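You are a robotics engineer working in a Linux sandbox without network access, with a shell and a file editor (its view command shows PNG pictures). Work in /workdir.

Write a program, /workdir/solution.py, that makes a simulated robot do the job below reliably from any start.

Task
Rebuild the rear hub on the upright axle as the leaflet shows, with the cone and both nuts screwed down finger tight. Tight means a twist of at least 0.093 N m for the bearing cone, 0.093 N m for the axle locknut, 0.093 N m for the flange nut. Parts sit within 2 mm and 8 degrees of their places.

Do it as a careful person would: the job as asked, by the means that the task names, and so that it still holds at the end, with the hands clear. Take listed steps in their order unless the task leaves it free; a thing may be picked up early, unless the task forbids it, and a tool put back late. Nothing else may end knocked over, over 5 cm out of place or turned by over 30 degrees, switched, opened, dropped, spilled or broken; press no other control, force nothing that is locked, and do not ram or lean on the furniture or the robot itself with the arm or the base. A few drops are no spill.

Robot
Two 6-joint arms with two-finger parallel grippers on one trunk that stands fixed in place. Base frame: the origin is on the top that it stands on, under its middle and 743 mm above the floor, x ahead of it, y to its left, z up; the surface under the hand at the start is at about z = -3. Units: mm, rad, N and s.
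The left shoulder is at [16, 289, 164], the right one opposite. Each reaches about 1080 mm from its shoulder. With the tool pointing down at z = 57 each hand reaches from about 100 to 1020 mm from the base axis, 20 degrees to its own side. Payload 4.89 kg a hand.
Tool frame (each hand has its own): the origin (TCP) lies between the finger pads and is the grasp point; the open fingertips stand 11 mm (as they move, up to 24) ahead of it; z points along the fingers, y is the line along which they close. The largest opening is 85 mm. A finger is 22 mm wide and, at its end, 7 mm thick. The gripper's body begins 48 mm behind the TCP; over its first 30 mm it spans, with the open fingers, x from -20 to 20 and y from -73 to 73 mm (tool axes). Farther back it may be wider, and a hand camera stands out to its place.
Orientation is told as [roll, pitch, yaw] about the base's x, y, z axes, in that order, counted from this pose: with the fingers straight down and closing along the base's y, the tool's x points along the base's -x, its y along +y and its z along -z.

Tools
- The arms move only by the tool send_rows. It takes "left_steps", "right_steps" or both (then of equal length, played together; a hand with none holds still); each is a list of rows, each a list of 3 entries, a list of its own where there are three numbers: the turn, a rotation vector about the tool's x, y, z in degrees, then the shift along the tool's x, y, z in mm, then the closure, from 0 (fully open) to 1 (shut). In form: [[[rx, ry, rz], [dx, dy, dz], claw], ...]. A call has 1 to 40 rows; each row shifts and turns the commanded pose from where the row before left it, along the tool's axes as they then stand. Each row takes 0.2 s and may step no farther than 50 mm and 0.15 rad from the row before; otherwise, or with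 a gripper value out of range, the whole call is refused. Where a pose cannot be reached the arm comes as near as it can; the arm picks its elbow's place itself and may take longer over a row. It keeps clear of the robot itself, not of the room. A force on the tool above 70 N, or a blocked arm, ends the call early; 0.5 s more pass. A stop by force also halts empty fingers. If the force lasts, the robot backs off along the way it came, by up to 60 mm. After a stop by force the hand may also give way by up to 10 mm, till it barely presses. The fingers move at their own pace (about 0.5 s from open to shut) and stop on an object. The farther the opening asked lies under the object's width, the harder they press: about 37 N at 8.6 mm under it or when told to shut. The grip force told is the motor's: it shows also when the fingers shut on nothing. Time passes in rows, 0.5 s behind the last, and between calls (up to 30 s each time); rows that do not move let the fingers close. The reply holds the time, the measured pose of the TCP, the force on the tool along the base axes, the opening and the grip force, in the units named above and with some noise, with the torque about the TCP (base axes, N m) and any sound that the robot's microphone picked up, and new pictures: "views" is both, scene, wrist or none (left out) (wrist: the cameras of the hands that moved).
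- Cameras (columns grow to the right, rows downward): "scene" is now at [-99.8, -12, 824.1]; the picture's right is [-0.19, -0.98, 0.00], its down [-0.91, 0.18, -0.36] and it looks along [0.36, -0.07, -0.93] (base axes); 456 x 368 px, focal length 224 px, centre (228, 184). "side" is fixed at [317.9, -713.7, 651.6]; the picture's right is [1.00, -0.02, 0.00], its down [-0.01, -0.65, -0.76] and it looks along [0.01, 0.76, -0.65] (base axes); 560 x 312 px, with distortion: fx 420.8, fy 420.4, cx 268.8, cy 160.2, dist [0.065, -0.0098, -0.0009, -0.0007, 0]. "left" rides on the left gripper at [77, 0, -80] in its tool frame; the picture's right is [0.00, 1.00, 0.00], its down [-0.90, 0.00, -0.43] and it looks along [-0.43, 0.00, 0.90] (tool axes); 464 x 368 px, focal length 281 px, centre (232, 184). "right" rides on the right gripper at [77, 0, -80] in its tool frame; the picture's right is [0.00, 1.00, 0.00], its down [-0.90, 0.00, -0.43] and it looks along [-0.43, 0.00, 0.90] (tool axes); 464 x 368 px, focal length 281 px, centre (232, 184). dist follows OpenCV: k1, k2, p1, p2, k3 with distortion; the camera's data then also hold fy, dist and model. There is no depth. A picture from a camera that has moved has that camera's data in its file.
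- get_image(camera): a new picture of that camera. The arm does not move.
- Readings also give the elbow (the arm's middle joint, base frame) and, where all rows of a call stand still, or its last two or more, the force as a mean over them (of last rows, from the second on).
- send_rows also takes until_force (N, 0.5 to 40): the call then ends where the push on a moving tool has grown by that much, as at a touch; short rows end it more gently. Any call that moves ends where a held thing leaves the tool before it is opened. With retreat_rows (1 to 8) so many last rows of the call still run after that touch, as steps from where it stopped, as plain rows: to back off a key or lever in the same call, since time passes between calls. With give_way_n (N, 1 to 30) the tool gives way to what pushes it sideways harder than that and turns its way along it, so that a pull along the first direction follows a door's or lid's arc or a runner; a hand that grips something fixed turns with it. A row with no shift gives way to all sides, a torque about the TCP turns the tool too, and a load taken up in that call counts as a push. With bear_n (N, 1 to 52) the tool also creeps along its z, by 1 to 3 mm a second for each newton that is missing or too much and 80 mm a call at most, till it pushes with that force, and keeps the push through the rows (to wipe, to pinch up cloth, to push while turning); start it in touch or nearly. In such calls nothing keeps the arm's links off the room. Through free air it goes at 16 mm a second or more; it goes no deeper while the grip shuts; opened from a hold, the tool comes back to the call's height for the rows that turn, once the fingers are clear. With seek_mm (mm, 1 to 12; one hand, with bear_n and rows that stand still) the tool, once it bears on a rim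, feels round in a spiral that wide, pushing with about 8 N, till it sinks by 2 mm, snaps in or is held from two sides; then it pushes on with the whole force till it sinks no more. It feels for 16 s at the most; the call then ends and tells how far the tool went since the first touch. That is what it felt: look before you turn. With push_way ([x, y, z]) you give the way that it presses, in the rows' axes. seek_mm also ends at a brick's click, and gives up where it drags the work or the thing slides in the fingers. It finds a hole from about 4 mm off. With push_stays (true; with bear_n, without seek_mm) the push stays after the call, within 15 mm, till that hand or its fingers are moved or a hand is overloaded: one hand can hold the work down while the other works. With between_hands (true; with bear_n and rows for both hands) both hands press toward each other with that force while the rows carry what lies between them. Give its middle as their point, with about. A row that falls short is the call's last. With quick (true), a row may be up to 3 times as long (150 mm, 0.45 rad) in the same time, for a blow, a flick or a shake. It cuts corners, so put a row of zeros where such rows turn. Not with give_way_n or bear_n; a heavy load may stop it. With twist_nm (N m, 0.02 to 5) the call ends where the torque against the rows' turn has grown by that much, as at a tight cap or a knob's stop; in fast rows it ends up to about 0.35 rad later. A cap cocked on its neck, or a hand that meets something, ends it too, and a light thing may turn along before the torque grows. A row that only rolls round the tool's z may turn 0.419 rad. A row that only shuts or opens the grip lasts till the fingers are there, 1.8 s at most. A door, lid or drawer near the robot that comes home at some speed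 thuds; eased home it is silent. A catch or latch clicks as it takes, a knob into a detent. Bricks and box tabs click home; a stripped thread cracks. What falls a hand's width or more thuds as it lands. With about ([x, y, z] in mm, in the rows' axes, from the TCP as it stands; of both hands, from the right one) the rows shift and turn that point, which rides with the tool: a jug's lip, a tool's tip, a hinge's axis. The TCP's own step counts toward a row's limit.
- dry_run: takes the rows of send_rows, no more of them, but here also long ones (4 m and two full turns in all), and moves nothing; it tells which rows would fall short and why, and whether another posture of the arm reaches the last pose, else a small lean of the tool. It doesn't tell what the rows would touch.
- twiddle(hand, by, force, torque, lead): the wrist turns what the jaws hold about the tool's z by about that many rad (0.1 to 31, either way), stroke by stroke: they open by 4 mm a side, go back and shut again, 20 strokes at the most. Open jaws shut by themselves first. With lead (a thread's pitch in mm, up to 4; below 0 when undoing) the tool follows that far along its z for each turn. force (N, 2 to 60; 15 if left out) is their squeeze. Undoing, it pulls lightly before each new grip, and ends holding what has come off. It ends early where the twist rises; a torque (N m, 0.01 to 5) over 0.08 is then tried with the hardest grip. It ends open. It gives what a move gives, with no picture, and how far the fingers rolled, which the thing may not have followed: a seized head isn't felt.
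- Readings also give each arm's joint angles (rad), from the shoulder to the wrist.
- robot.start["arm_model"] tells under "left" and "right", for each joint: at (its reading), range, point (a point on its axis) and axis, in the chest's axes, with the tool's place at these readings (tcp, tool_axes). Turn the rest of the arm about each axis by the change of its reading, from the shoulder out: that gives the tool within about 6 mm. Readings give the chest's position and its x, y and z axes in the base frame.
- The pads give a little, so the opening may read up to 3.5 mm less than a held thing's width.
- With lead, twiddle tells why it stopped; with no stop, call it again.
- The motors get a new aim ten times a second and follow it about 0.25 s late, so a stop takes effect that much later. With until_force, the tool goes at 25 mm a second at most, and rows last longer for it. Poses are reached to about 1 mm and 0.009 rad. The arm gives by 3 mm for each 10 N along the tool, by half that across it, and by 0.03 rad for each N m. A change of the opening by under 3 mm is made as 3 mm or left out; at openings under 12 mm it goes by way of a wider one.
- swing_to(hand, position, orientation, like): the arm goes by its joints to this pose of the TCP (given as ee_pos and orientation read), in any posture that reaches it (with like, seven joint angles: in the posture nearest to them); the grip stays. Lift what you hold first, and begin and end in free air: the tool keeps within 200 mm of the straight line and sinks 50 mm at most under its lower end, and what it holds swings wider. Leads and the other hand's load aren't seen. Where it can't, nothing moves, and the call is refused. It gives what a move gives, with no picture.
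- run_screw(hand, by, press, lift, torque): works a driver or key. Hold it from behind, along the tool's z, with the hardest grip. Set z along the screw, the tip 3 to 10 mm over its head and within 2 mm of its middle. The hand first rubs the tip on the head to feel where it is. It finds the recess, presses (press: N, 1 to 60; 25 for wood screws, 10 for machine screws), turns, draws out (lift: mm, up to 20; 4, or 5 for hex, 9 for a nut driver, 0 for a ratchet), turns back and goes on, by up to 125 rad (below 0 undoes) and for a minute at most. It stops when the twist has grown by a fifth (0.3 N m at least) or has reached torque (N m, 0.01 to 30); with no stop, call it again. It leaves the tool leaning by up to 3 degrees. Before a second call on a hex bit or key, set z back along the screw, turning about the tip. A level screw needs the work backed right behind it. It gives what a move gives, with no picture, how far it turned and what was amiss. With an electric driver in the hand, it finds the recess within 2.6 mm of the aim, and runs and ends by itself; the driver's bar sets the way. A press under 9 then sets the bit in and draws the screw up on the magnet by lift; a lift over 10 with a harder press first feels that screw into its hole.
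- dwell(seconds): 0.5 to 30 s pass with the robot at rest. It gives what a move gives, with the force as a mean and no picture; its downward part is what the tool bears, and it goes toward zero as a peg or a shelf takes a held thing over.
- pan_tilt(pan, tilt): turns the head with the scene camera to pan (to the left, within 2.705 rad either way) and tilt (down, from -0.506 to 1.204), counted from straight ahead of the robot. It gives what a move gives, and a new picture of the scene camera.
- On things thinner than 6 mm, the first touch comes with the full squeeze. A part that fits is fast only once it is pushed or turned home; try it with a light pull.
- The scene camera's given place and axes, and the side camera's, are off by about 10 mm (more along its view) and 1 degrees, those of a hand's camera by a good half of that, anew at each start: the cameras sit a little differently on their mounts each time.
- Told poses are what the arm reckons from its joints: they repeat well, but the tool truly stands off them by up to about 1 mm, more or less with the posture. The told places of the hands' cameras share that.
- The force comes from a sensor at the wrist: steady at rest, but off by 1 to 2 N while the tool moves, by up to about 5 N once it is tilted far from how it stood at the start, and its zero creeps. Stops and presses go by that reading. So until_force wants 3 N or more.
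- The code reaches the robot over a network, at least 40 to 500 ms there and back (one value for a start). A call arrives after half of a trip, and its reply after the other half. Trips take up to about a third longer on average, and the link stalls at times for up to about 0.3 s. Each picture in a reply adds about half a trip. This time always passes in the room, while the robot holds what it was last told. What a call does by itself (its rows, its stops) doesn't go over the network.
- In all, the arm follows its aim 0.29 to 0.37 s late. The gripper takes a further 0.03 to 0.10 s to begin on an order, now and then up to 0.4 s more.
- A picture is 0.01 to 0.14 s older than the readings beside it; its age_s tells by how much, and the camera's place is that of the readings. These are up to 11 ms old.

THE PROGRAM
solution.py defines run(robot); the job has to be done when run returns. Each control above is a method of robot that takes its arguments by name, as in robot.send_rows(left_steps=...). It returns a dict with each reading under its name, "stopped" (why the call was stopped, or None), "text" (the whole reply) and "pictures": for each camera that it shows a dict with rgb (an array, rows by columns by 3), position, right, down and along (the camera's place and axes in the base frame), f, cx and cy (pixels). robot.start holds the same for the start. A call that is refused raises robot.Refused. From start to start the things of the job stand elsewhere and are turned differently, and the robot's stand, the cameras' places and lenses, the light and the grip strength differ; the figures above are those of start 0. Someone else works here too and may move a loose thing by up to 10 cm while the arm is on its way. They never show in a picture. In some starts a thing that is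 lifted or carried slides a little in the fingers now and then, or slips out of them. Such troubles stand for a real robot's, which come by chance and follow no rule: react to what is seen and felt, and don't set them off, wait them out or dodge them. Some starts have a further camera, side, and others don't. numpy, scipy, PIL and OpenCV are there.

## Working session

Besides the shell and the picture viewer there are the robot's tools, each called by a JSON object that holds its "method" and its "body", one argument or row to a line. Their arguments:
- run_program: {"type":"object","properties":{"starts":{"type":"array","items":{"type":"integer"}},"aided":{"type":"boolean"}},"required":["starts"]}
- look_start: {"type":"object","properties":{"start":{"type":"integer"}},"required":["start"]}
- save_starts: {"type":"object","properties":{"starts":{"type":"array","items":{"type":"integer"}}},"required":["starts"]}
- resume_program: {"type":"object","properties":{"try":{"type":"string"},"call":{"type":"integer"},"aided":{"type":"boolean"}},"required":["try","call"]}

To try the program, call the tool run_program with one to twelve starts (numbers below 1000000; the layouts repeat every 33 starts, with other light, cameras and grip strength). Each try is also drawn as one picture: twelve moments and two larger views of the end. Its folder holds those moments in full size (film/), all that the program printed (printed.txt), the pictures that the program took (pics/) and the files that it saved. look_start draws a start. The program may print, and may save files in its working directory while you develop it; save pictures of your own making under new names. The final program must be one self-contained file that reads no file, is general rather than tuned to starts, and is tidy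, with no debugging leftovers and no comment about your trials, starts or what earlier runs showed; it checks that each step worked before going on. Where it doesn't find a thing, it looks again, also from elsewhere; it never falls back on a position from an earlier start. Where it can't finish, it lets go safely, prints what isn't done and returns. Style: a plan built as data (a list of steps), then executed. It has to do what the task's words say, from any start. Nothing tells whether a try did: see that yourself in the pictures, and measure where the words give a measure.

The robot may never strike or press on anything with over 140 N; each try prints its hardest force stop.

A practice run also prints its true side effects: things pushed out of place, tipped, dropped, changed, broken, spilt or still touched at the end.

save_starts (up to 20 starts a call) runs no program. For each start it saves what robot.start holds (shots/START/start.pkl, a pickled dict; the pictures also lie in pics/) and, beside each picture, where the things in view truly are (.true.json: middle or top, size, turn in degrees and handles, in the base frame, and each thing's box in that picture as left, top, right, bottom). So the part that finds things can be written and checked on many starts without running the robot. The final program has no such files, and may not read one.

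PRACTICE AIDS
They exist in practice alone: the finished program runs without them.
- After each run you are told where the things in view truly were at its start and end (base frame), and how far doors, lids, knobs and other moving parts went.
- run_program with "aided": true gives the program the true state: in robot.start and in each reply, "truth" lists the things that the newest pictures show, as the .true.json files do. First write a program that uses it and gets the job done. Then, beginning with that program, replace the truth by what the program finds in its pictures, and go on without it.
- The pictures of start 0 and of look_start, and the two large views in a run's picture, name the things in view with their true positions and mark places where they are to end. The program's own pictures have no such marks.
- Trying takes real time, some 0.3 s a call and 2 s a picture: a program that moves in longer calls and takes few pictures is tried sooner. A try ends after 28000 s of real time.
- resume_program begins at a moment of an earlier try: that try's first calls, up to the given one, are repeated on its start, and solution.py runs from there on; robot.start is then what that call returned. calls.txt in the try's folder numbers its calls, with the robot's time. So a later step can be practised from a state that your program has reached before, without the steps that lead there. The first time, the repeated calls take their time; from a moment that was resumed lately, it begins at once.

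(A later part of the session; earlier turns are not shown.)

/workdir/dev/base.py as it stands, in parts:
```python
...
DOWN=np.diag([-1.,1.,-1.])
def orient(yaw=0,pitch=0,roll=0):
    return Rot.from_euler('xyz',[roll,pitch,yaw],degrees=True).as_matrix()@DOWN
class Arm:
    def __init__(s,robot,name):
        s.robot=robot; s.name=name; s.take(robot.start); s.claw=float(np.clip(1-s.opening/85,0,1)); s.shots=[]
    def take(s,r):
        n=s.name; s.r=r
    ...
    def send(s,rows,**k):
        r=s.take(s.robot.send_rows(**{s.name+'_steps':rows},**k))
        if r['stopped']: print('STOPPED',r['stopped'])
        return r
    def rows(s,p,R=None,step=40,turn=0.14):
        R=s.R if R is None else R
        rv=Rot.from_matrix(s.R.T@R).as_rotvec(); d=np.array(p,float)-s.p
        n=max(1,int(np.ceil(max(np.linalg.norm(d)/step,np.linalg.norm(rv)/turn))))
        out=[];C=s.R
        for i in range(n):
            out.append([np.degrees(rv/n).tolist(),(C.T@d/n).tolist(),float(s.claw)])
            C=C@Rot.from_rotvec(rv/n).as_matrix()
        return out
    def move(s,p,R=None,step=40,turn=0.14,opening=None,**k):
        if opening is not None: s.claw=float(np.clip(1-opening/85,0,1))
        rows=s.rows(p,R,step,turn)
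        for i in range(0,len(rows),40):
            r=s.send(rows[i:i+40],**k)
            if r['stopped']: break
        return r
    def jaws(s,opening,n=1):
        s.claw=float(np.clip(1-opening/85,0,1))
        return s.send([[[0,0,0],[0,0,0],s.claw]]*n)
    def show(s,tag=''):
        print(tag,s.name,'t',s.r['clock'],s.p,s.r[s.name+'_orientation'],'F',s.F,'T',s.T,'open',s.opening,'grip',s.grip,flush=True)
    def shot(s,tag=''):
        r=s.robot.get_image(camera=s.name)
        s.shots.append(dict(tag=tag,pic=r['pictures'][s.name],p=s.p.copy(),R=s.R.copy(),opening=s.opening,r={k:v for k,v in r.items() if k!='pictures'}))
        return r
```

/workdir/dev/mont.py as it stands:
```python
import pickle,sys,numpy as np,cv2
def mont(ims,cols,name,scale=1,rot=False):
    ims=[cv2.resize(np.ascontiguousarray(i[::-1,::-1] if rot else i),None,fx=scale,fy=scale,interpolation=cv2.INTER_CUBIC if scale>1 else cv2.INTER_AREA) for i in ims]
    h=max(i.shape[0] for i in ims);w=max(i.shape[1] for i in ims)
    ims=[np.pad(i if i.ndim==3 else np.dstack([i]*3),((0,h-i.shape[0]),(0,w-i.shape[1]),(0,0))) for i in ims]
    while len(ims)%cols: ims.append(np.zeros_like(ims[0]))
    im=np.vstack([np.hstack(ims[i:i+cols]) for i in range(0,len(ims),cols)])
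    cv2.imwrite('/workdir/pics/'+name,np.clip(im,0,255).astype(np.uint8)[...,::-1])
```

View /workdir/pics/a.png

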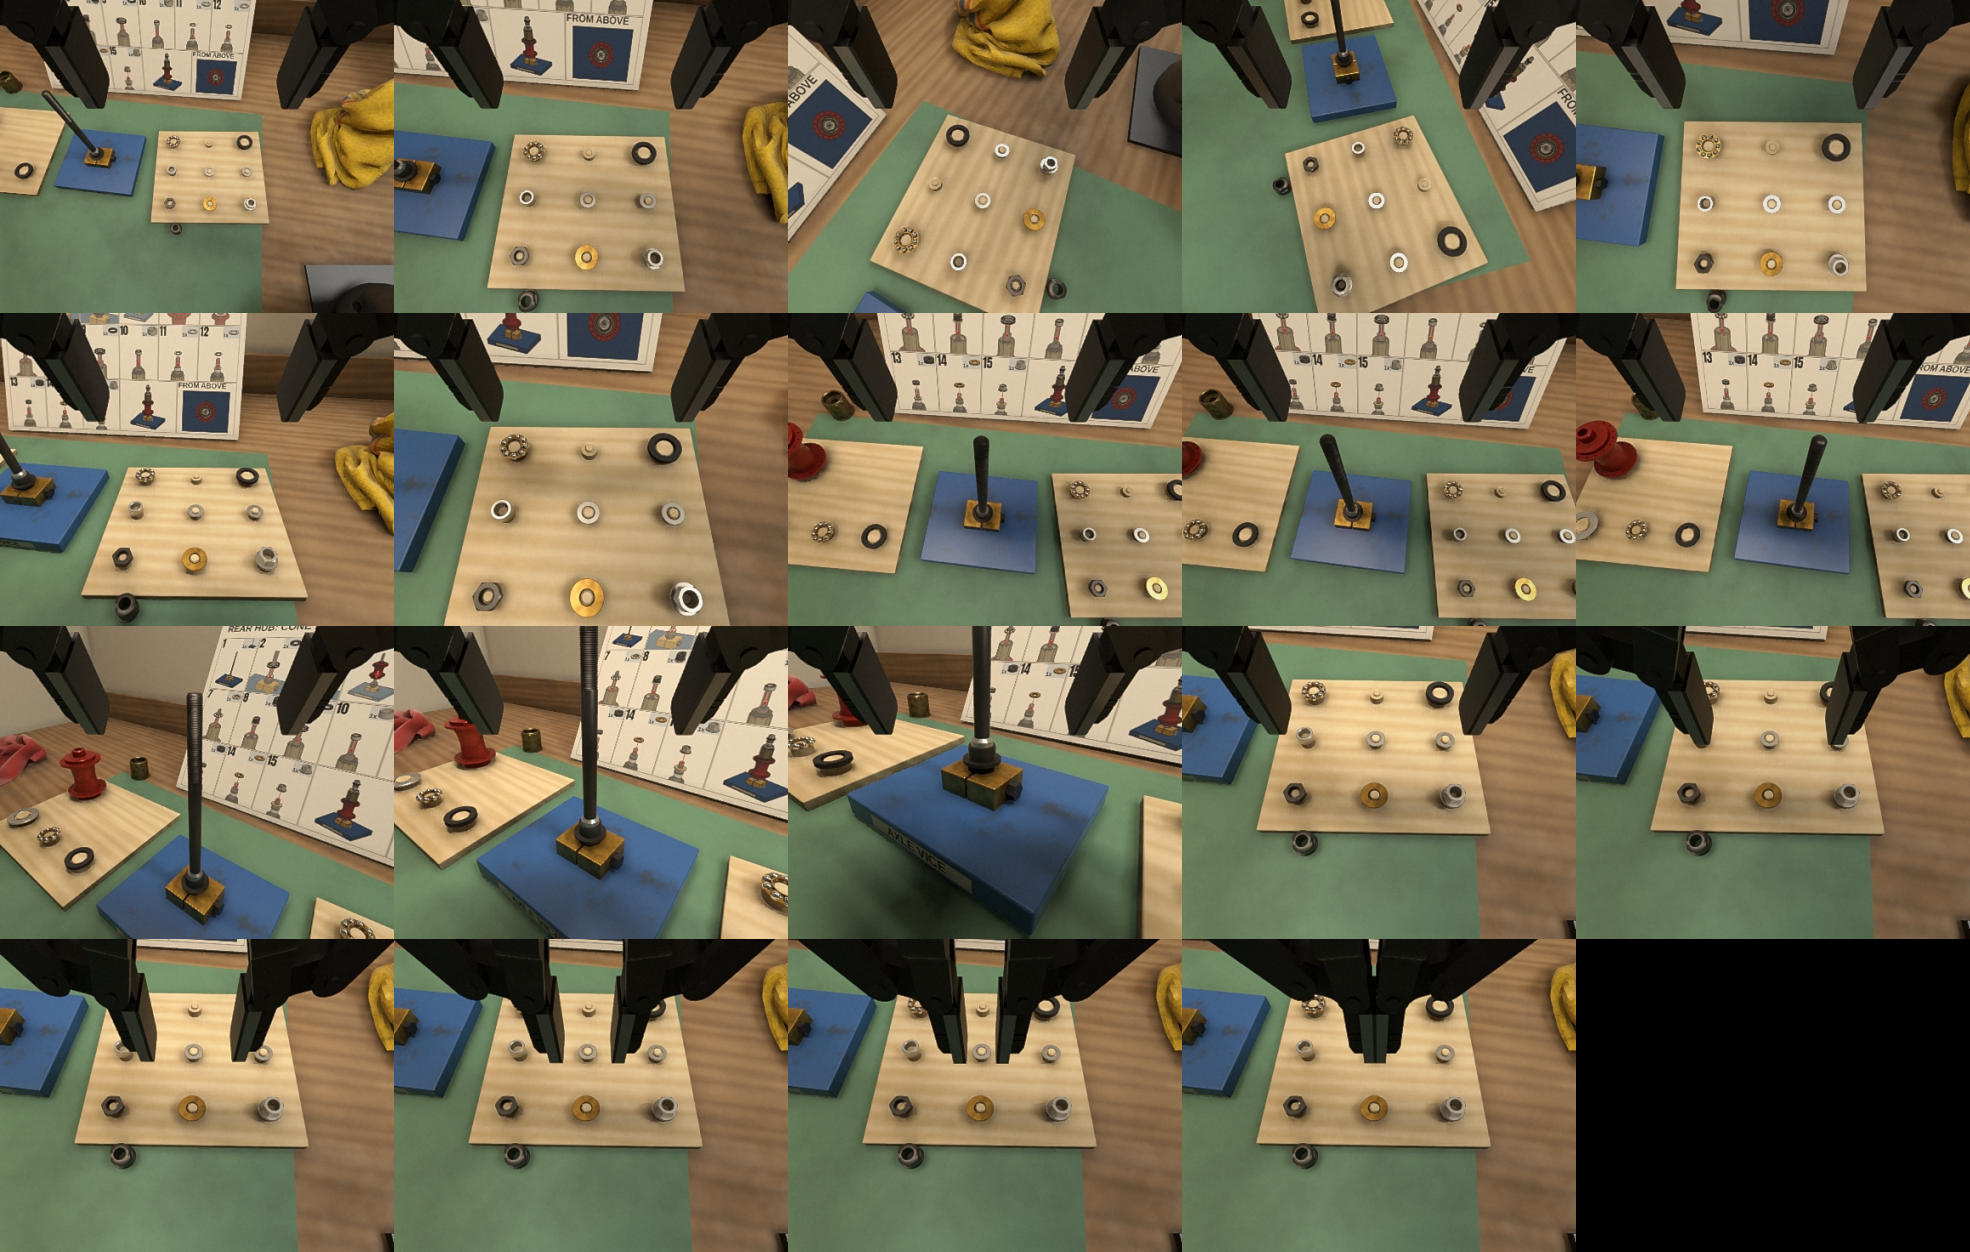

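```bash
cd /workdir/dev; cat > ba.py <<'E'
from mont import *
from base import *
from scipy.optimize import least_squares
np.set_printoptions(precision=3,suppress=True,linewidth=200)
def cam(s,x):
    c=s['pic']; A=np.array([c['right'],c['down'],c['along']]).T
    u,_,vt=np.linalg.svd(A);A=u@vt
    return c['position']+A@x[:3], A@Rot.from_rotvec(x[3:6]/1000).as_matrix()
def rays(uv,x):
    n=(uv-[231.5+x[8],183.5+x[9]])/(280.9+x[6]); n=n*(1+x[7]/100*(n**2).sum(1,keepdims=True))
    d=np.c_[n,np.ones(len(n))]; return d/np.linalg.norm(d,axis=1,keepdims=True)
def solve(S):
    sift=cv2.SIFT_create(contrastThreshold=0.015,enable_precise_upscale=True)
    K=[]
    for s in S:
        k,d=sift.detectAndCompute(cv2.cvtColor(s['pic']['rgb'],cv2.COLOR_RGB2GRAY),None); K.append((np.array([p.pt for p in k]),d))
    M=[]
    def epi(i,j,a,b,x):
        p,A=cam(S[i],x);q,B=cam(S[j],x);u=rays(a,x)@A.T;v=rays(b,x)@B.T;t=(q-p)/np.linalg.norm(q-p)
        n1=np.cross(t,u);n2=np.cross(t,v)
        return 281*(n1*v).sum(1)/np.sqrt((n1**2).sum(1)+(n2**2).sum(1))
    for i in range(len(S)):
        for j in range(i):
            m=[a for a,b in cv2.BFMatcher().knnMatch(K[i][1],K[j][1],2) if a.distance<0.7*b.distance]
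            if len(m)<5: continue
            a=K[i][0][[x.queryIdx for x in m]];b=K[j][0][[x.trainIdx for x in m]]
            ok=(np.abs(epi(i,j,a,b,np.zeros(10)))<8)&(np.linalg.norm(a-b,axis=1)>3)
            M.append((i,j,a[ok],b[ok]))
    for n in (6,7,8,10):
        f=lambda y:np.concatenate([epi(*m,np.r_[y,np.zeros(10-n)]) for m in M])
        r=least_squares(f,np.zeros(n),loss='soft_l1',f_scale=0.3); r=least_squares(f,r.x,loss='cauchy',f_scale=0.3)
        print(n,r.x,len(r.fun),np.median(np.abs(r.fun)),r.cost)
if __name__=='__main__':
    D=pickle.load(open(sys.argv[1],'rb'))
    for n in D: solve([s for s in D[n] if s['tag'] in('over','board','axle','side')])
E
python3 ba.py ../runs/007_start9/shots.pkl
```

```text
6 [-3.222 -3.172 -3.539 -3.977  3.515 -0.54 ] 1735 0.2637015379670148 114.95893109565249
7 [-3.221 -3.139 -3.346 -3.896  3.521 -0.535 -0.186] 1735 0.26420329429260025 114.94430162735044
8 [-3.21  -3.168 -3.469 -3.9    3.472 -0.559 -0.179 -0.118] 1735 0.2662987123457021 114.92194926056341
10 [-3.176 -3.112 -3.555 -4.771  3.754 -0.574 -0.101 -0.127  0.113  0.292] 1735 0.26283092829045207 114.8848054933468
6 [-1.282 -1.268 -2.393 -6.653 -1.156 -2.039] 2209 0.2224681319338156 130.78310525828059
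7 [-1.232 -1.207 -1.89  -6.427 -1.287 -2.009 -0.452] 2209 0.22279720021732094 130.70015515844366
8 [-1.24  -1.194 -1.983 -6.405 -1.27  -2.008 -0.436 -0.06 ] 2209 0.22229242711268324 130.69049279552277
10 [-1.1   -1.146 -2.483 -5.437  0.067 -2.163 -0.226 -0.082  0.556 -0.313] 2209 0.2187058435957145 130.35081090382704
```

```bash
cd /workdir/dev; cat > vis0.py <<'E'
from mont import *
from base import *
from scipy.optimize import least_squares
from scipy import ndimage
np.set_printoptions(precision=2,suppress=True,linewidth=200)
def rz(a): c,s=np.cos(a),np.sin(a); return np.array([[c,-s,0],[s,c,0],[0,0,1.]])
class View:
    def __init__(s,shot,mount):
        c=shot['pic']; s.rgb=c['rgb'].astype(np.float32); s.mount=mount; s.shot=shot
        u,_,vt=np.linalg.svd(np.array([c['right'],c['down'],c['along']]).T); s.A0=u@vt; s.p0=np.array(c['position']); s.f=c['f']; s.c=np.array([c['cx'],c['cy']])-0.5
    def pose(s,m=None):
        m=s.mount if m is None else m
        return s.p0+s.A0@m[:3], s.A0@cv2.Rodrigues(m[3:6]/1000)[0]
    def project(s,P,m=None):
        p,A=s.pose(m); q=(P-p)@A
        return q[...,:2]/np.maximum(q[...,2:],1e-3)*s.f+s.c
    def onto(s,uv,z):
        p,A=s.pose(); uv=np.array(uv,float); n=(uv-s.c)/s.f; d=np.concatenate([n,np.ones_like(n[...,:1])],-1)@A.T
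        return p+d*(z-p[2])/d[...,2:]
def sample(im,uv):
    uv=uv.astype(np.float32)
    return cv2.remap(im,uv[...,0],uv[...,1],cv2.INTER_CUBIC,borderMode=cv2.BORDER_REPLICATE)
def edges(v,im,P,N,reach):
    """falling edge along N"""
    uv=v.project(P); n=N
    t=np.arange(-reach-1.5,reach+1.51,0.25)
    tan=n[:,::-1]*[1,-1]
    pr=sum(sample(im,uv[:,None]+k*tan[:,None]+t[None,:,None]*n[:,None]) for k in(-1,0,1))/3
    g=-ndimage.gaussian_filter1d(pr,2.5,axis=1,order=1)*4
    k=g[:,6:-6].argmax(1)+6; i=np.arange(len(k)); a,b,c=g[i,k-1],g[i,k],g[i,k+1]
    ok=(b>a)&(b>c)&(b>3)&(uv>reach+2).all(1)&(uv<np.array(im.shape[1::-1])-reach-3).all(1)
    off=t[k]+0.25*0.5*(a-c)/np.minimum(a-2*b+c,-1e-6)
    return uv+off[:,None]*n,ok
def normals(v,P,T,O):
    uv=v.project(P); t=v.project(P+T*0.1)-uv; n=t[:,::-1]*[1,-1]; n/=np.linalg.norm(n,axis=1,keepdims=True)
    return n*np.sign((n*(v.project(P+O*0.1)-uv)).sum(1))[:,None]
def rect(hx,hy,n=30):
    s=np.linspace(-.94,.94,n); o=np.ones(n); z=0*o
    P=np.vstack([np.c_[hx*o,hy*s,z],np.c_[-hx*o,hy*s,z],np.c_[hx*s,hy*o,z],np.c_[hx*s,-hy*o,z]])
    O=np.repeat([[1,0,0],[-1,0,0],[0,1,0],[0,-1,0.]],n,0)
    return P,np.cross(O,[0,0,1]),O
def calib(V,mount,b,free=False):
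    P,T,O=rect(90,100)
    x=np.r_[mount,b,0,0,0]
    W=lambda x:(P+O*[x[11],x[12],0]*free)@rz(x[9]/1000).T+x[6:9]
    for reach in (9,4,2,2):
        M=[]
        for v in V:
            Z=rz(x[9]/1000); n=normals(v,W(x),T@Z.T,O@Z.T); e,ok=edges(v,v.rgb[...,0]+0*v.rgb[...,1],W(x),n,reach); M.append((v,n,e,ok))
        def f(x,sep=False):
            r=[(((e-v.project(W(x),x))*n).sum(1)-x[10])[ok] for v,n,e,ok in M]
            return r if sep else np.concatenate(r+[x[10:11]*0.1,x[11:]*0.001])
        r=least_squares(f,x,loss='cauchy',f_scale=reach/8); x=r.x; mount[:]=x[:6]
    print(x,np.array([np.median(abs(a)) for a in f(x,True)]),[len(a) for a in f(x,True)])
    return x
if __name__=='__main__':
    D=pickle.load(open('../runs/007_start9/shots.pkl','rb'))
    for n,b in (('left',[370,223,2,-87]),('right',[314,-175,2,0])):
        mount=np.zeros(6)
        V=[View(s,mount) for s in D[n]]
        print('told',np.mean([s['R'].T@(v.p0-s['p']) for s,v in zip(D[n],V)],0),np.std([s['R'].T@(v.p0-s['p']) for s,v in zip(D[n],V)],0),np.mean([s['R'].T@v.A0 for s,v in zip(D[n],V)],0).ravel()*1000)
        for free in (True,False): calib([v for v in V if v.shot['tag'] in('board','over')],mount,b,free)
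        for v in V:
            if v.shot['tag']!='fing': continue
            s=v.shot; o=s['opening']; out=[]
            for sg in (1,-1):
                u=np.linspace(0.15,0.85,12); I=np.ones(12)
                P=np.vstack([np.c_[11*I,sg*(1+5*u),0*I],np.c_[22*u-11,0*I,0*I],np.c_[-11*I,0*I,-25*u]])
                T=np.repeat([[0,1,0],[1,0,0],[0,0,1.]],12,0);O=np.repeat([[0,0,1],[0,-sg,0],[0,-sg,0.]],12,0)
                x=np.array([0,sg*o/2,24-13*(o/85)**3])
                W=lambda x:(P+x)@s['R'].T+s['p']
                for reach in (6,3,2):
                    nn=normals(v,W(x),T@s['R'].T,O@s['R'].T); e,ok=edges(v,-v.rgb.mean(2),W(x),nn,reach)
                    r=least_squares(lambda x:np.r_[((e-v.project(W(x)))*nn).sum(1)[ok],x[0]*5],x,loss='cauchy',f_scale=reach/6);x=r.x
                out+=[x,np.median(abs(r.fun)).round(2),ok.sum()]
            print(o,*out)
E
python3 vis0.py; python3 -c "
from mont import *
S=pickle.load(open('../runs/007_start9/shots.pkl','rb'))['right']
S=[s['pic']['rgb'] for s in S if s['tag']!='rep']
mont([S[10][200:310,170:290],S[12][150:260,170:290],S[7][140:250,170:290],S[16][200:310,170:290],S[13][215:325,70:190],S[13][80:190,250:370]],3,'a.png',4,True)
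"
```

```text
told [ 75.28  -0.73 -79.06] [0.14 0.11 0.13] [   1.95 -902.87 -429.91 1000.      1.47    1.45   -0.67 -429.91  902.87]
[ -3.62  -3.41  -3.98  -2.66   4.6   -0.54 369.78 222.84   1.53 -87.42  -0.05  -0.06  -0.1 ] [0.09 0.11 0.1  0.1  0.14 0.16 0.08] [114, 113, 105, 100, 113, 114, 78]
[ -3.65  -3.33  -4.11  -2.46   4.62  -0.28 369.78 222.85   1.54 -87.61  -0.08   0.     0.  ] [0.09 0.1  0.09 0.1  0.13 0.16 0.07] [114, 112, 105, 99, 113, 114, 78]
85.3 [-0.   42.7  11.37] 0.09 24 [ -0.   -42.93   7.92] 0.01 25
60.3 [ 0.   29.02 15.91] 0.03 21 [-11.1  -33.59  31.45] 0.05 36
40.3 [ 0.   19.31 19.3 ] 0.04 26 [ -0.01 -20.36  19.5 ] 0.07 36
25.2 [ 0.   12.05 20.63] 0.03 30 [ -0.   -12.83  20.72] 0.13 36
15.1 [-0.01  7.52 21.32] 0.22 36 [-0.   -7.82 21.24] 0.05 36
0.0 [-0.    0.1  20.75] 0.23 36 [-0.    1.86 20.75] 0.16 34
told [ 77.26  -0.46 -80.87] [0.15 0.13 0.11] [   1.87 -902.63 -430.41 1000.      1.43    1.35   -0.6  -430.42  902.63]
[  -0.6    -1.21   -1.21   -6.2    -2.54   -7.23  314.28 -174.88    1.34   -1.33    0.24   -0.75   -0.76] [0.09 0.1  0.08 0.07 0.12 0.13 0.1 ] [120, 120, 108, 108, 120, 117, 86]
[  -0.66   -0.81   -2.39   -5.4    -2.27   -7.76  314.27 -174.9     1.51   -0.75   -0.14    0.      0.  ] [0.08 0.11 0.11 0.07 0.13 0.13 0.09] [120, 120, 108, 108, 120, 117, 86]
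85.3 [ 0.   44.07  8.1 ] 0.03 24 [-11.19 -46.25  21.76] 0.04 36
60.3 [-0.01 31.39 19.09] 0.15 36 [  0.   -28.    14.77] 0.08 32
40.3 [-12.83  24.7   38.58] 0.05 36 [ -0.01 -18.93  18.67] 0.1 36
25.2 [-0.   13.94 20.35] 0.08 36 [ -0.01 -11.42  19.96] 0.18 36
15.1 [-0.    8.89 20.98] 0.15 36 [-0.   -6.52 20.57] 0.04 36
0.0 [-0.    0.48 20.25] 0.14 35 [-0.    2.27 20.19] 0.15 31
```

View /workdir/pics/a.png

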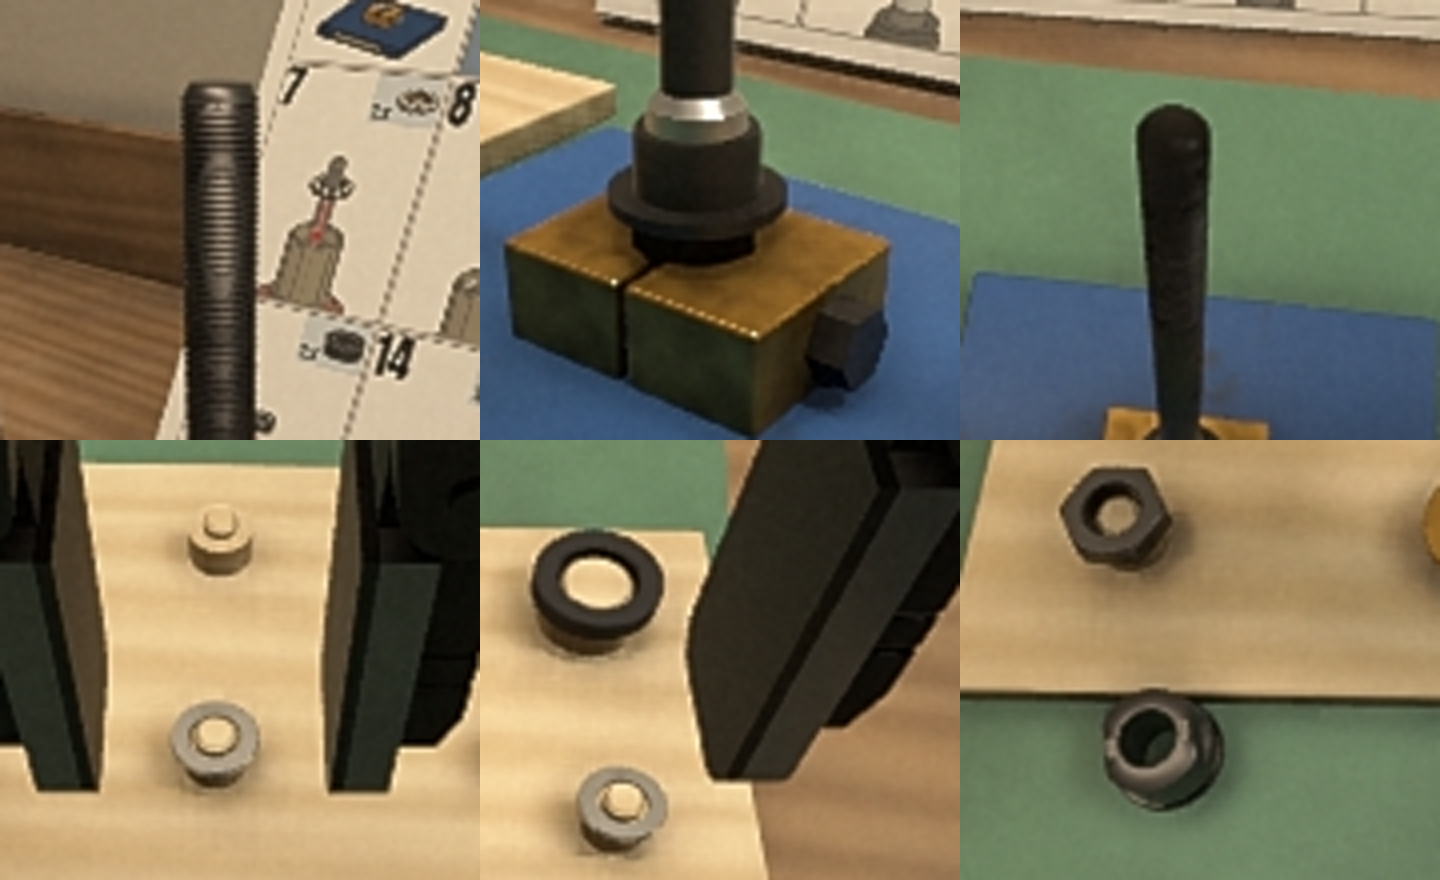

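```bash
cd /workdir; python3 - <<'E'
s=open('dev/base.py').read()
s=s.replace("s.shots=[]\n","s.shots=[]; s.sync()\n    def sync(s): s.cp=s.p.copy(); s.cR=s.R.copy()\n")
s=s.replace("""        R=s.R if R is None else R
        rv=Rot.from_matrix(s.R.T@R).as_rotvec(); d=np.array(p,float)-s.p""","""        R=s.cR if R is None else R
        rv=Rot.from_matrix(s.cR.T@R).as_rotvec(); d=np.array(p,float)-s.cp""").replace("out=[];C=s.R","out=[];C=s.cR; s.cp=np.array(p,float); s.cR=R")
s=s.replace("if r['stopped']: print('STOPPED',r['stopped'])","if r['stopped']: print('STOPPED',r['stopped']); s.sync()")
open('dev/base.py','w').write(s)
E
cat dev/base.py > solution.py; cat >> solution.py <<'E'
def run(robot):
    np.set_printoptions(precision=2,suppress=True,linewidth=200)
    L=Arm(robot,'left');Rr=Arm(robot,'right')
    for a in (L,Rr): a.move([a.p[0],a.p[1],380],orient())
    L.move([350,380,380]); Rr.move([330,-100,250])
    a=Rr
    a.jaws(85,2); a.show('rest')
    for d in [(0.3,0,0)]*4+[(-0.3,0,0)]*5+[(0,0.3,0)]*4+[(0,-0.3,0)]*5+[(0,0,-1)]*2+[(0,0,-10)]*2+[(0,0,10)]:
        a.move(a.cp+d); print(d,a.p-a.cp,a.r['right_orientation'])
    a.move([344,-210,60]); 
    for o in (17,85):
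        a.jaws(o,3)
        a.move([344,-210,32 if o<50 else 20]); r=a.move([344,-210,2],step=1,until_force=4); a.show('touch'); print(r['text'][-300:])
        a.jaws(o,3); a.show('after'); 
        for i in range(4): a.move(a.cp+[0,0,0.7]); a.show('up')
        a.move([344,-210,60]); a.show()
    def side(a,P,yaw,tag,dist=90,views=((-35,38),(-50,18),(0,60))):
        P=np.array(P,float)
        for pitch,el in views:
            R=orient(yaw,pitch); Z=Rot.from_euler('z',yaw,degrees=True).as_matrix()
            e=np.radians(el); p=P+Z@[-np.cos(e),0,np.sin(e)]*(dist if pitch else dist+45)-R@[77,0,-80]
            a.move([*a.cp[:2],max(a.cp[2],130)]); a.move([*p[:2],max(130,p[2])],R); a.move(p,R,step=25); a.jaws(85,1); a.shot(tag)
    side(a,[214,-118,2],-20,'cone')
    side(a,[253,-243,16],-50,'flange nut')
    side(a,[254,-175,12],-30,'serr')
    side(a,[254,-107,13],-50,'locknut')
    side(a,[314,-107,14],0,'spacer')
    side(a,[374,-107,14],-10,'cage')
    side(a,[373,-243,13],0,'seal')
    a.move([*a.cp[:2],300]);a.move([350,-380,380],orient())
    a=L; a.move([350,250,250])
    side(a,[326,297,11],30,'shim')
    a.move([*a.cp[:2],200])
    side(a,[420,279,42],30,'shell',150,((-35,35),(-50,10),(0,60)))
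    a.move([*a.cp[:2],200])
    side(a,[525,261,11],50,'freehub',100)
    pickle.dump(dict(left=L.shots,right=Rr.shots),open('shots.pkl','wb'))
E
```

```text
(no output)
```

{"method": "run_program", "body": {
  "starts": [9],
  "aided": true
}}

```text
start 9: the program ran to its end; ended at 214 s after 202 calls; force stops 0; side effects: none; picture: runs/008_start9/film.png
truly, at the start (base frame, mm): hub shell middle [420.0, 279.0, 42.0], turned -95.0 degrees; freehub body middle [525.0, 261.0, 11.0], turned -176.0 degrees; wide shim middle [326.0, 297.0, 11.0], turned -95.0 degrees; ball cage middle [320.0, 226.0, 14.0], turned -95.0 degrees; dust seal middle [314.0, 160.0, 13.0], turned -95.0 degrees; ball cage middle [374.0, -107.0, 14.0], turned -90.0 degrees; dust seal middle [373.0, -243.0, 13.0], turned -90.0 degrees; axle spacer middle [314.0, -107.0, 14.0], turned -90.0 degrees; thin washer middle [314.0, -175.0, 11.0], turned -90.0 degrees; thin washer middle [313.0, -243.0, 11.0], turned -90.0 degrees; serrated washer middle [254.0, -175.0, 12.0], turned -90.0 degrees; bearing cone middle [214.0, -118.0, 2.0], turned -76.0 degrees; axle locknut middle [254.0, -107.0, 13.0], turned -90.0 degrees; flange nut middle [253.0, -243.0, 16.0], turned -90.0 degrees; hub leaflet middle [598.0, -46.0, 126.0], turned -95.0 degrees; shell board middle [370.0, 223.0, 3.0], turned -95.0 degrees
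truly, at the end (base frame, mm): hub shell middle [420.0, 279.0, 42.0], turned -95.0 degrees; freehub body middle [525.0, 261.0, 11.0], turned -176.0 degrees; wide shim middle [326.0, 297.0, 11.0], turned -95.0 degrees; ball cage middle [320.0, 226.0, 14.0], turned -95.0 degrees; dust seal middle [314.0, 160.0, 13.0], turned -95.0 degrees; ball cage middle [374.0, -107.0, 14.0], turned -90.0 degrees; dust seal middle [373.0, -243.0, 13.0], turned -90.0 degrees; axle spacer middle [314.0, -107.0, 14.0], turned -90.0 degrees; thin washer middle [314.0, -175.0, 11.0], turned -90.0 degrees; thin washer middle [313.0, -243.0, 11.0], turned -90.0 degrees; serrated washer middle [254.0, -175.0, 12.0], turned -90.0 degrees; bearing cone middle [214.0, -118.0, 2.0], turned -76.0 degrees; axle locknut middle [254.0, -107.0, 13.0], turned -90.0 degrees; flange nut middle [253.0, -243.0, 16.0], turned -90.0 degrees; shell board middle [370.0, 223.0, 3.0], turned -95.0 degrees; hub leaflet middle [598.0, -46.0, 126.0], turned -95.0 degrees
d; the commanded pose now lies on the row's line, as far along as the tool got
touch right t 34.8 [ 344.1 -210.    26.4] [0.0, 0.0, -0.002] F [ 0.2 -0.2  0.6] T [0.03 0.01 0.  ] open 17.1 grip 0.1
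 about the tool's z of: [2.793, -3.316]
chest position: [-0.2, 0.0, 164.0]
chest axes: [[1.0, 0.0, 0.0], [0.0, 1.0, 0.0], [0.0, 0.0, 1.0]]
stopped in row 9 (right hand): the force on the tool changed by as much as was asked; the commanded pose now lies on the row's line, as far along as the tool got
after right t 36.0 [ 344.  -210.    26.4] [0.0, 0.0, -0.002] F [ 0.4 -0.1  0.4] T [ 0.01  0.04 -0.01] open 17.1 grip 0.0
up right t 36.9 [ 344.  -210.1   27.3] [0.0, 0.0, -0.002] F [-0.3  0.   0.8] T [ 0.01 -0.05 -0.01] open 17.1 grip 0.0
up right t 37.8 [ 344.1 -210.1   27.3] [0.0, 0.0, -0.002] F [-0.2 -0.2  0.6] T [ 0.04 -0.03 -0.01] open 17.1 grip 0.1
up right t 38.6 [ 343.9 -210.1   28.2] [0.0, 0.0, -0.002] F [0.  0.2 0.4] T [-0.01  0.   -0.01] open 17.1 grip 0.0
up right t 39.5 [ 344.3 -210.2   29.6] [0.0, 0.0, -0.002] F [ 0.2 -0.6  0. ] T [0.1  0.02 0.  ] open 17.1 grip 0.1
 right t 40.4 [ 344.2 -210.1   60.2] [0.0, 0.0, -0.002] F [ 0.4 -0.3 -0.3] T [ 0.05  0.05 -0.02] open 17.1 grip 0.0
STOPPED stopped in row 10 (right hand): the force on the tool changed by as much as was asked; the commanded pose now lies on the row's line, as far along as the tool got
touch right t 45.4 [ 344.2 -210.    12.9] [0.0, 0.0, -0.002] F [-0.2  0.   0.6] T [ 0.01 -0.05  0.  ] open 85.3 grip 0.1
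about the tool's z of: [2.793, -3.316]
chest position: [-0.2, 0.0, 164.0]
chest axes: [[1.0, 0.0, 0.0], [0.0, 1.0, 0.0], [0.0, 0.0, 1.0]]
stopped in row 10 (right hand): the force on the tool changed by as much as was asked; the commanded pose now lies on the row's line, as far along as the tool got
after right t 46.7 [ 344.2 -210.    12.9] [0.0, 0.0, -0.002] F [-0.3 -0.1  0.5] T [ 0.01 -0.06  0.  ] open 85.3 grip 0.0
up right t 47.6 [ 344.2 -210.1   14. ] [0.0, 0.0, -0.002] F [0.  0.2 0.2] T [-0.03 -0.02  0.  ] open 85.3 grip 0.0
up right t 48.5 [ 344.3 -210.    14. ] [0.0, 0.0, -0.002] F [-0.2  0.3  0.4] T [-0.05 -0.05  0.  ] open 85.3 grip 0.1
up right t 49.3 [ 344.2 -210.    15. ] [0.0, 0.0, -0.002] F [-0.2 -0.1  0.1] T [ 0.01 -0.04  0.  ] open 85.3 grip 0.1
up right t 50.2 [ 344.  -210.2   15.7] [0.0, 0.0, -0.002] F [ 0.  -0.2  0.2] T [ 0.02  0.01 -0.01] open 85.3 grip 0.1
 right t 51.3 [ 344.  -210.2   60.3] [0.0, 0.0, -0.002] F [ 0.5 -0.3  0. ] T [ 0.04  0.05 -0.01] open 85.3 grip 0.1
```

```bash
cd /workdir/dev; head -24 ../runs/008_start9/printed.txt; cat > prof.py <<'E'
from vis0 import *
D=pickle.load(open('../runs/008_start9/shots.pkl','rb'))
M=dict(left=np.array([ -3.65,-3.33,-4.11,-2.46,4.62,-0.28]),right=np.array([-0.66,-0.81,-2.39,-5.4,-2.27,-7.76]))
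PP={'cone':[214,-118,-7.3],'flange nut':[253.5,-243,9.7],'serr':[254,-175,9.7],'locknut':[254.3,-107,9.7],'spacer':[314.3,-107,9.7],'cage':[374.3,-107,9.7],'seal':[373.5,-243,9.7],'shim':[326,297,9.7],'shell':[420,279,1.7],'freehub':[525,261,-7.3]}
def cut(v,P,hw,lo,hi,k):
    p,A=v.pose(); d=np.array(P)-p; d[2]=0; d/=np.linalg.norm(d); r=np.cross(d,[0,0,1])
    u,h=np.meshgrid(np.arange(-hw,hw,1/k),np.arange(hi,lo,-1/k))
    im=sample(v.rgb,v.project(P+u[...,None]*r+h[...,None]*[0,0,1]))
    im=255*(np.clip(im,0,255)/255)**0.6
    for x in range(-hw,hw,1):
        cv2.line(im,(int((x+hw)*k),0),(int((x+hw)*k),4+6*(x%5==0)+8*(x==0)),(0,0,255),1)
    for x in range(lo,hi,1):
        cv2.line(im,(0,int((hi-x)*k)),(4+6*(x%5==0)+8*(x==0),int((hi-x)*k)),(0,0,255),1)
    for x in range(-hw,hw):
        for y in range(lo,hi):
            if x%5==0 and y%5==0: cv2.circle(im,(int((x+hw)*k),int((hi-y)*k)),1,(0,255,255),-1)
    return im
if __name__=='__main__':
    V=[View(s,M[n]) for n in ('right','left') for s in D[n]]
    ims=[cut(v,PP[v.shot['tag']],20,-10,22,10) for i,v in enumerate(V[:24]) if i%3<2]
    mont(ims,4,'a.png')
    ims=[cut(v,PP['shell'],35,-10,95,5) for v in V[24:26]]+[cut(v,PP['freehub'],25,-15,50,8) for v in V[27:30]]
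    mont(ims,5,'b.png')
E
python3 prof.py
```

```text
rest right t 7.8 [329.7 -99.7 249.6] [0.0, 0.0, -0.002] F [0.6 0.  0.2] T [ 0.01  0.08 -0.01] open 85.3 grip 0.0
(0.3, 0, 0) [ 0.5  0.1 -0.2] [0.0, 0.0, -0.002]
(0.3, 0, 0) [ 0.1  0.1 -0.2] [0.0, 0.0, -0.002]
(0.3, 0, 0) [-0.2  0.1 -0.2] [0.0, 0.0, -0.002]
(0.3, 0, 0) [ 0.4 -0.1 -0.3] [0.0, 0.0, -0.002]
(-0.3, 0, 0) [-0.2  0.1 -0.3] [0.0, 0.0, -0.002]
(-0.3, 0, 0) [ 0.1  0.1 -0.3] [0.0, 0.0, -0.002]
(-0.3, 0, 0) [ 0.4  0.1 -0.3] [0.0, 0.0, -0.002]
(-0.3, 0, 0) [ 0.7  0.1 -0.3] [0.0, 0.0, -0.002]
(-0.3, 0, 0) [-0.2  0.2 -0.3] [0.0, 0.0, -0.002]
(0, 0.3, 0) [-0.1 -0.1 -0.3] [0.0, 0.0, -0.002]
(0, 0.3, 0) [-0.1 -0.4 -0.3] [0.0, 0.0, -0.002]
(0, 0.3, 0) [-0.1 -0.7 -0.3] [0.0, 0.0, -0.002]
(0, 0.3, 0) [ 0.1  0.2 -0.5] [0.0, 0.0, -0.002]
(0, -0.3, 0) [ 0.1  0.5 -0.5] [0.0, 0.0, -0.002]
(0, -0.3, 0) [-0.1 -0.1 -0.7] [0.0, 0.0, -0.002]
(0, -0.3, 0) [-0.1  0.2 -0.7] [0.0, 0.0, -0.002]
(0, -0.3, 0) [-0.1  0.5 -0.7] [0.0, 0.0, -0.002]
(0, -0.3, 0) [-0.1  0.8 -0.7] [0.0, 0.0, -0.002]
(0, 0, -1) [-0.1  0.8  0.3] [0.0, 0.0, -0.002]
(0, 0, -1) [-0.1 -0.1 -0.3] [0.0, 0.0, -0.002]
(0, 0, -10) [-0.3 -0.1 -0.2] [0.0, 0.002, -0.002]
(0, 0, -10) [ 0.  -0.2 -0.3] [0.0, 0.0, -0.002]
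(0, 0, 10) [-0.4 -0.3  0.2] [0.0, 0.0, -0.002]
```

View /workdir/pics/a.png

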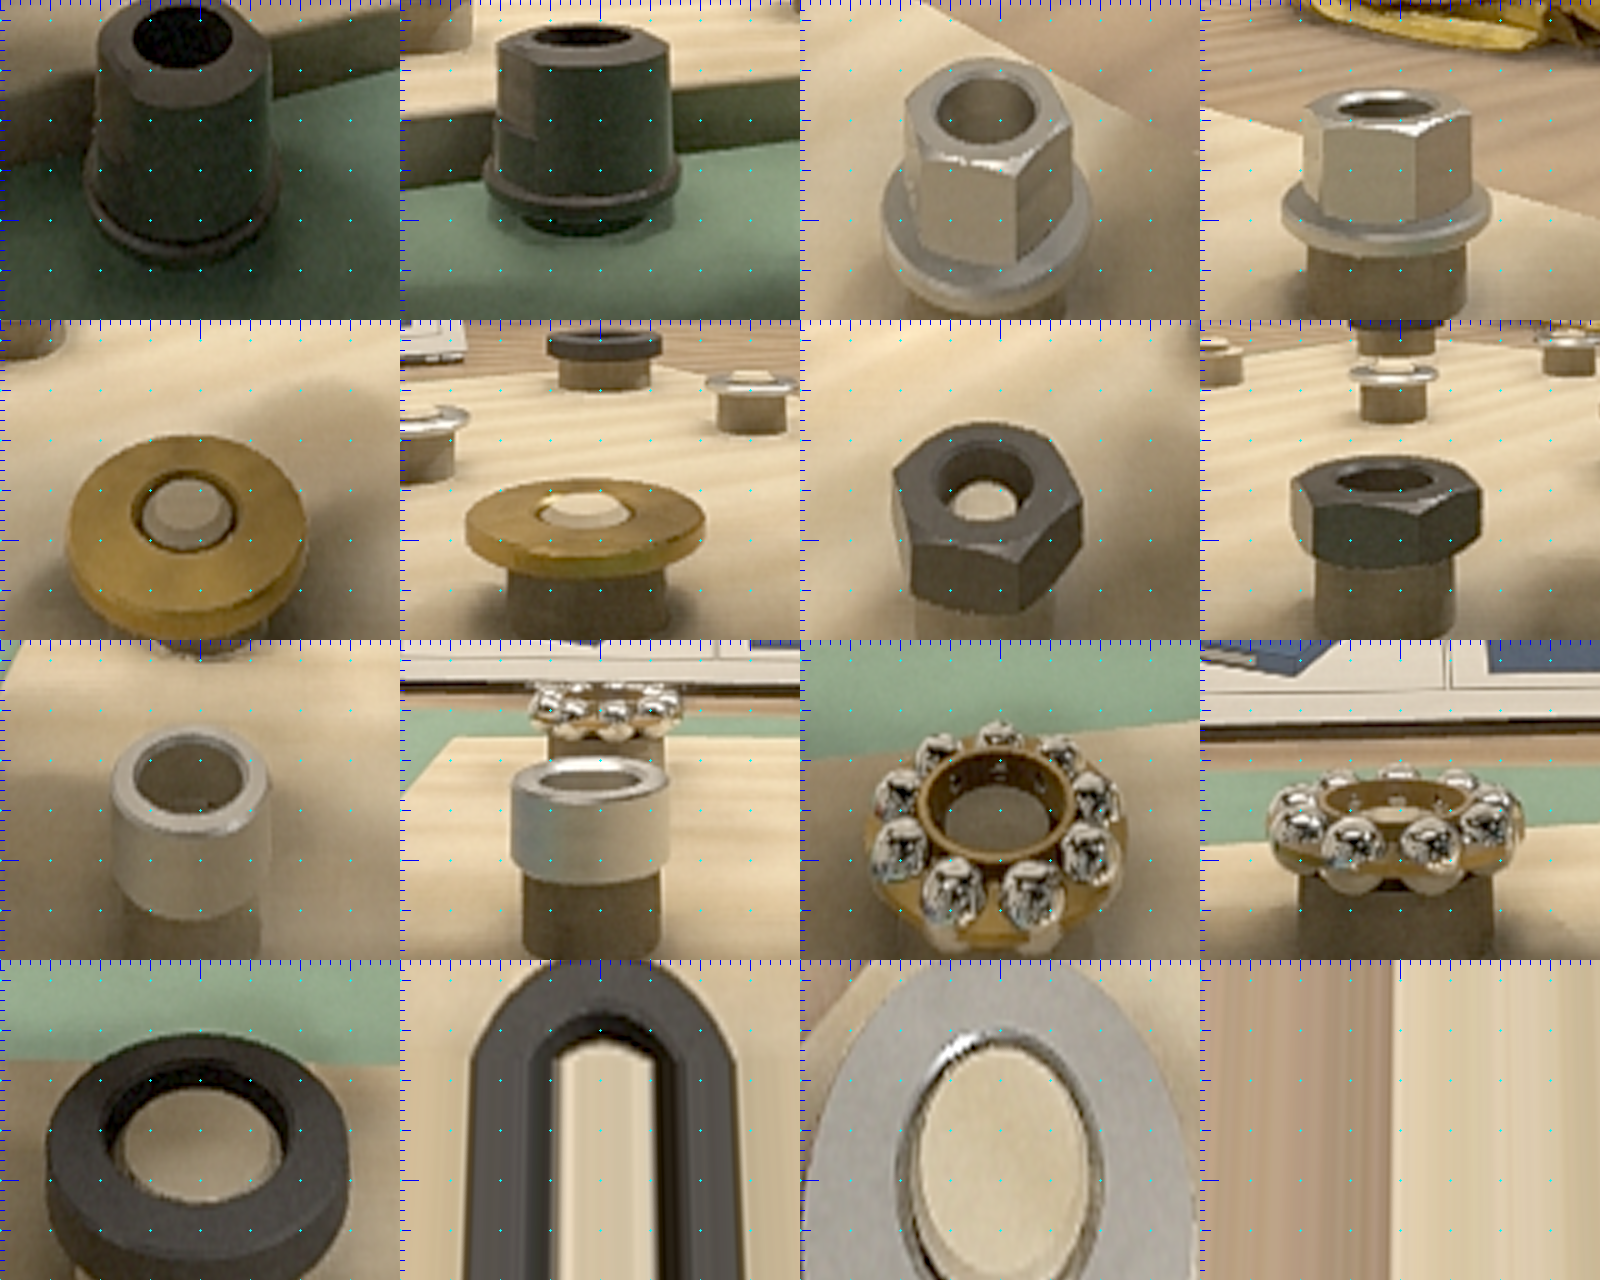

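View /workdir/pics/b.png

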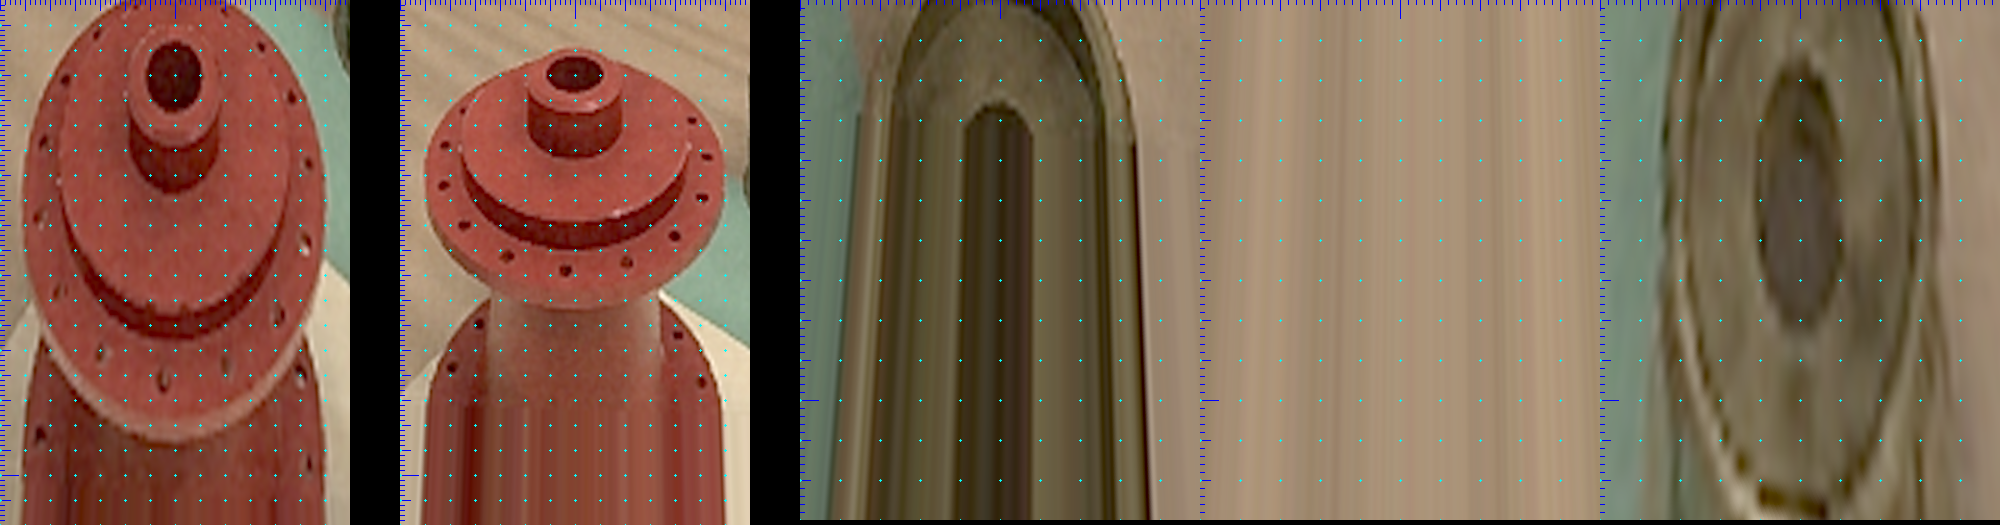

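```bash
cd /workdir/dev; python3 -c "
from vis0 import *
D=pickle.load(open('../runs/008_start9/shots.pkl','rb'))
for n in ('right','left'):
  for s in D[n]: print(s['tag'],s['p'],Rot.from_matrix(s['R']@DOWN).as_euler('xyz',degrees=True))
"; tail -42 ../runs/008_start9/calls.txt | head -12
```

```text
cone [ 249.5 -131.7   36.5] [  0.11 -34.84 -19.82]
cone [ 237.3 -127.2   37.5] [  0.11 -49.79 -19.88]
cone [ 222.9 -121.8   39.6] [  0.11  -0.11 -19.71]
flange nut [ 277.8 -272.7   50.4] [  0.11 -35.12 -49.62]
flange nut [ 269.3 -262.2   51.9] [  0.23 -50.02 -50.02]
flange nut [ 258.7 -250.5   53.4] [  0.11  -0.23 -49.62]
serr [ 287.2 -194.7   46.4] [ -0.11 -35.18 -30.02]
serr [ 276.1 -188.    47.5] [  0.   -50.08 -29.62]
serr [ 262.7 -180.3   48.9] [  0.    -0.23 -29.79]
locknut [ 278.6 -136.9   47. ] [  0.23 -34.89 -49.9 ]
locknut [ 270.4 -127.    48.8] [ -0.23 -49.96 -49.68]
locknut [ 259.6 -114.4   50.5] [  0.11  -0.11 -49.79]
spacer [ 351.9 -107.1   48.8] [  0.   -34.89   0.17]
spacer [ 339.7 -107.6   49.6] [ -0.29 -50.02   0.57]
spacer [ 323.5 -107.5   51.3] [-0.23 -0.23  0.29]
cage [ 411.6 -113.7   48. ] [ -0.11 -35.01  -9.68]
cage [ 399.  -111.5   49.9] [  0.06 -49.96  -9.8 ]
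cage [ 383.2 -108.5   51. ] [ 0.   -0.29 -9.68]
seal [ 411.6 -243.2   47.3] [  0.11 -35.18   0.29]
seal [ 403.8 -243.   129.8] [ -0.11 -44.23   0.4 ]
seal [ 387.7 -243.4  132.6] [-0.11  5.5   0.29]
shim [359.2 315.1  98.3] [ -0.11 -35.01  29.68]
shim [347.7 308.  159.6] [ -0.4  -50.02  30.19]
shim [334.2 300.6 161.5] [ 0.   -0.23 30.08]
shell [407.9 271.4 220.1] [ -0.11 -35.01  30.02]
shell [387.9 259.4 189. ] [ -0.11 -49.79  30.08]
shell [402.1 267.8 244.6] [-0.11  0.11 30.02]
freehub [544.6 283.  164.4] [  0.   -35.01  49.79]
freehub [534.9 271.7 163.7] [ -0.29 -50.02  50.13]
freehub [527.7 262.9 170.6] [ 0.    0.   49.79]
161 173.5 s send_rows
162 174.6 s send_rows
163 175.6 s send_rows
164 176.5 s send_rows
165 176.6 s get_image
166 177.9 s send_rows
167 179.9 s send_rows
168 181.4 s send_rows
169 182.3 s send_rows
170 182.3 s get_image
171 183.8 s send_rows
172 184.7 s send_rows
```

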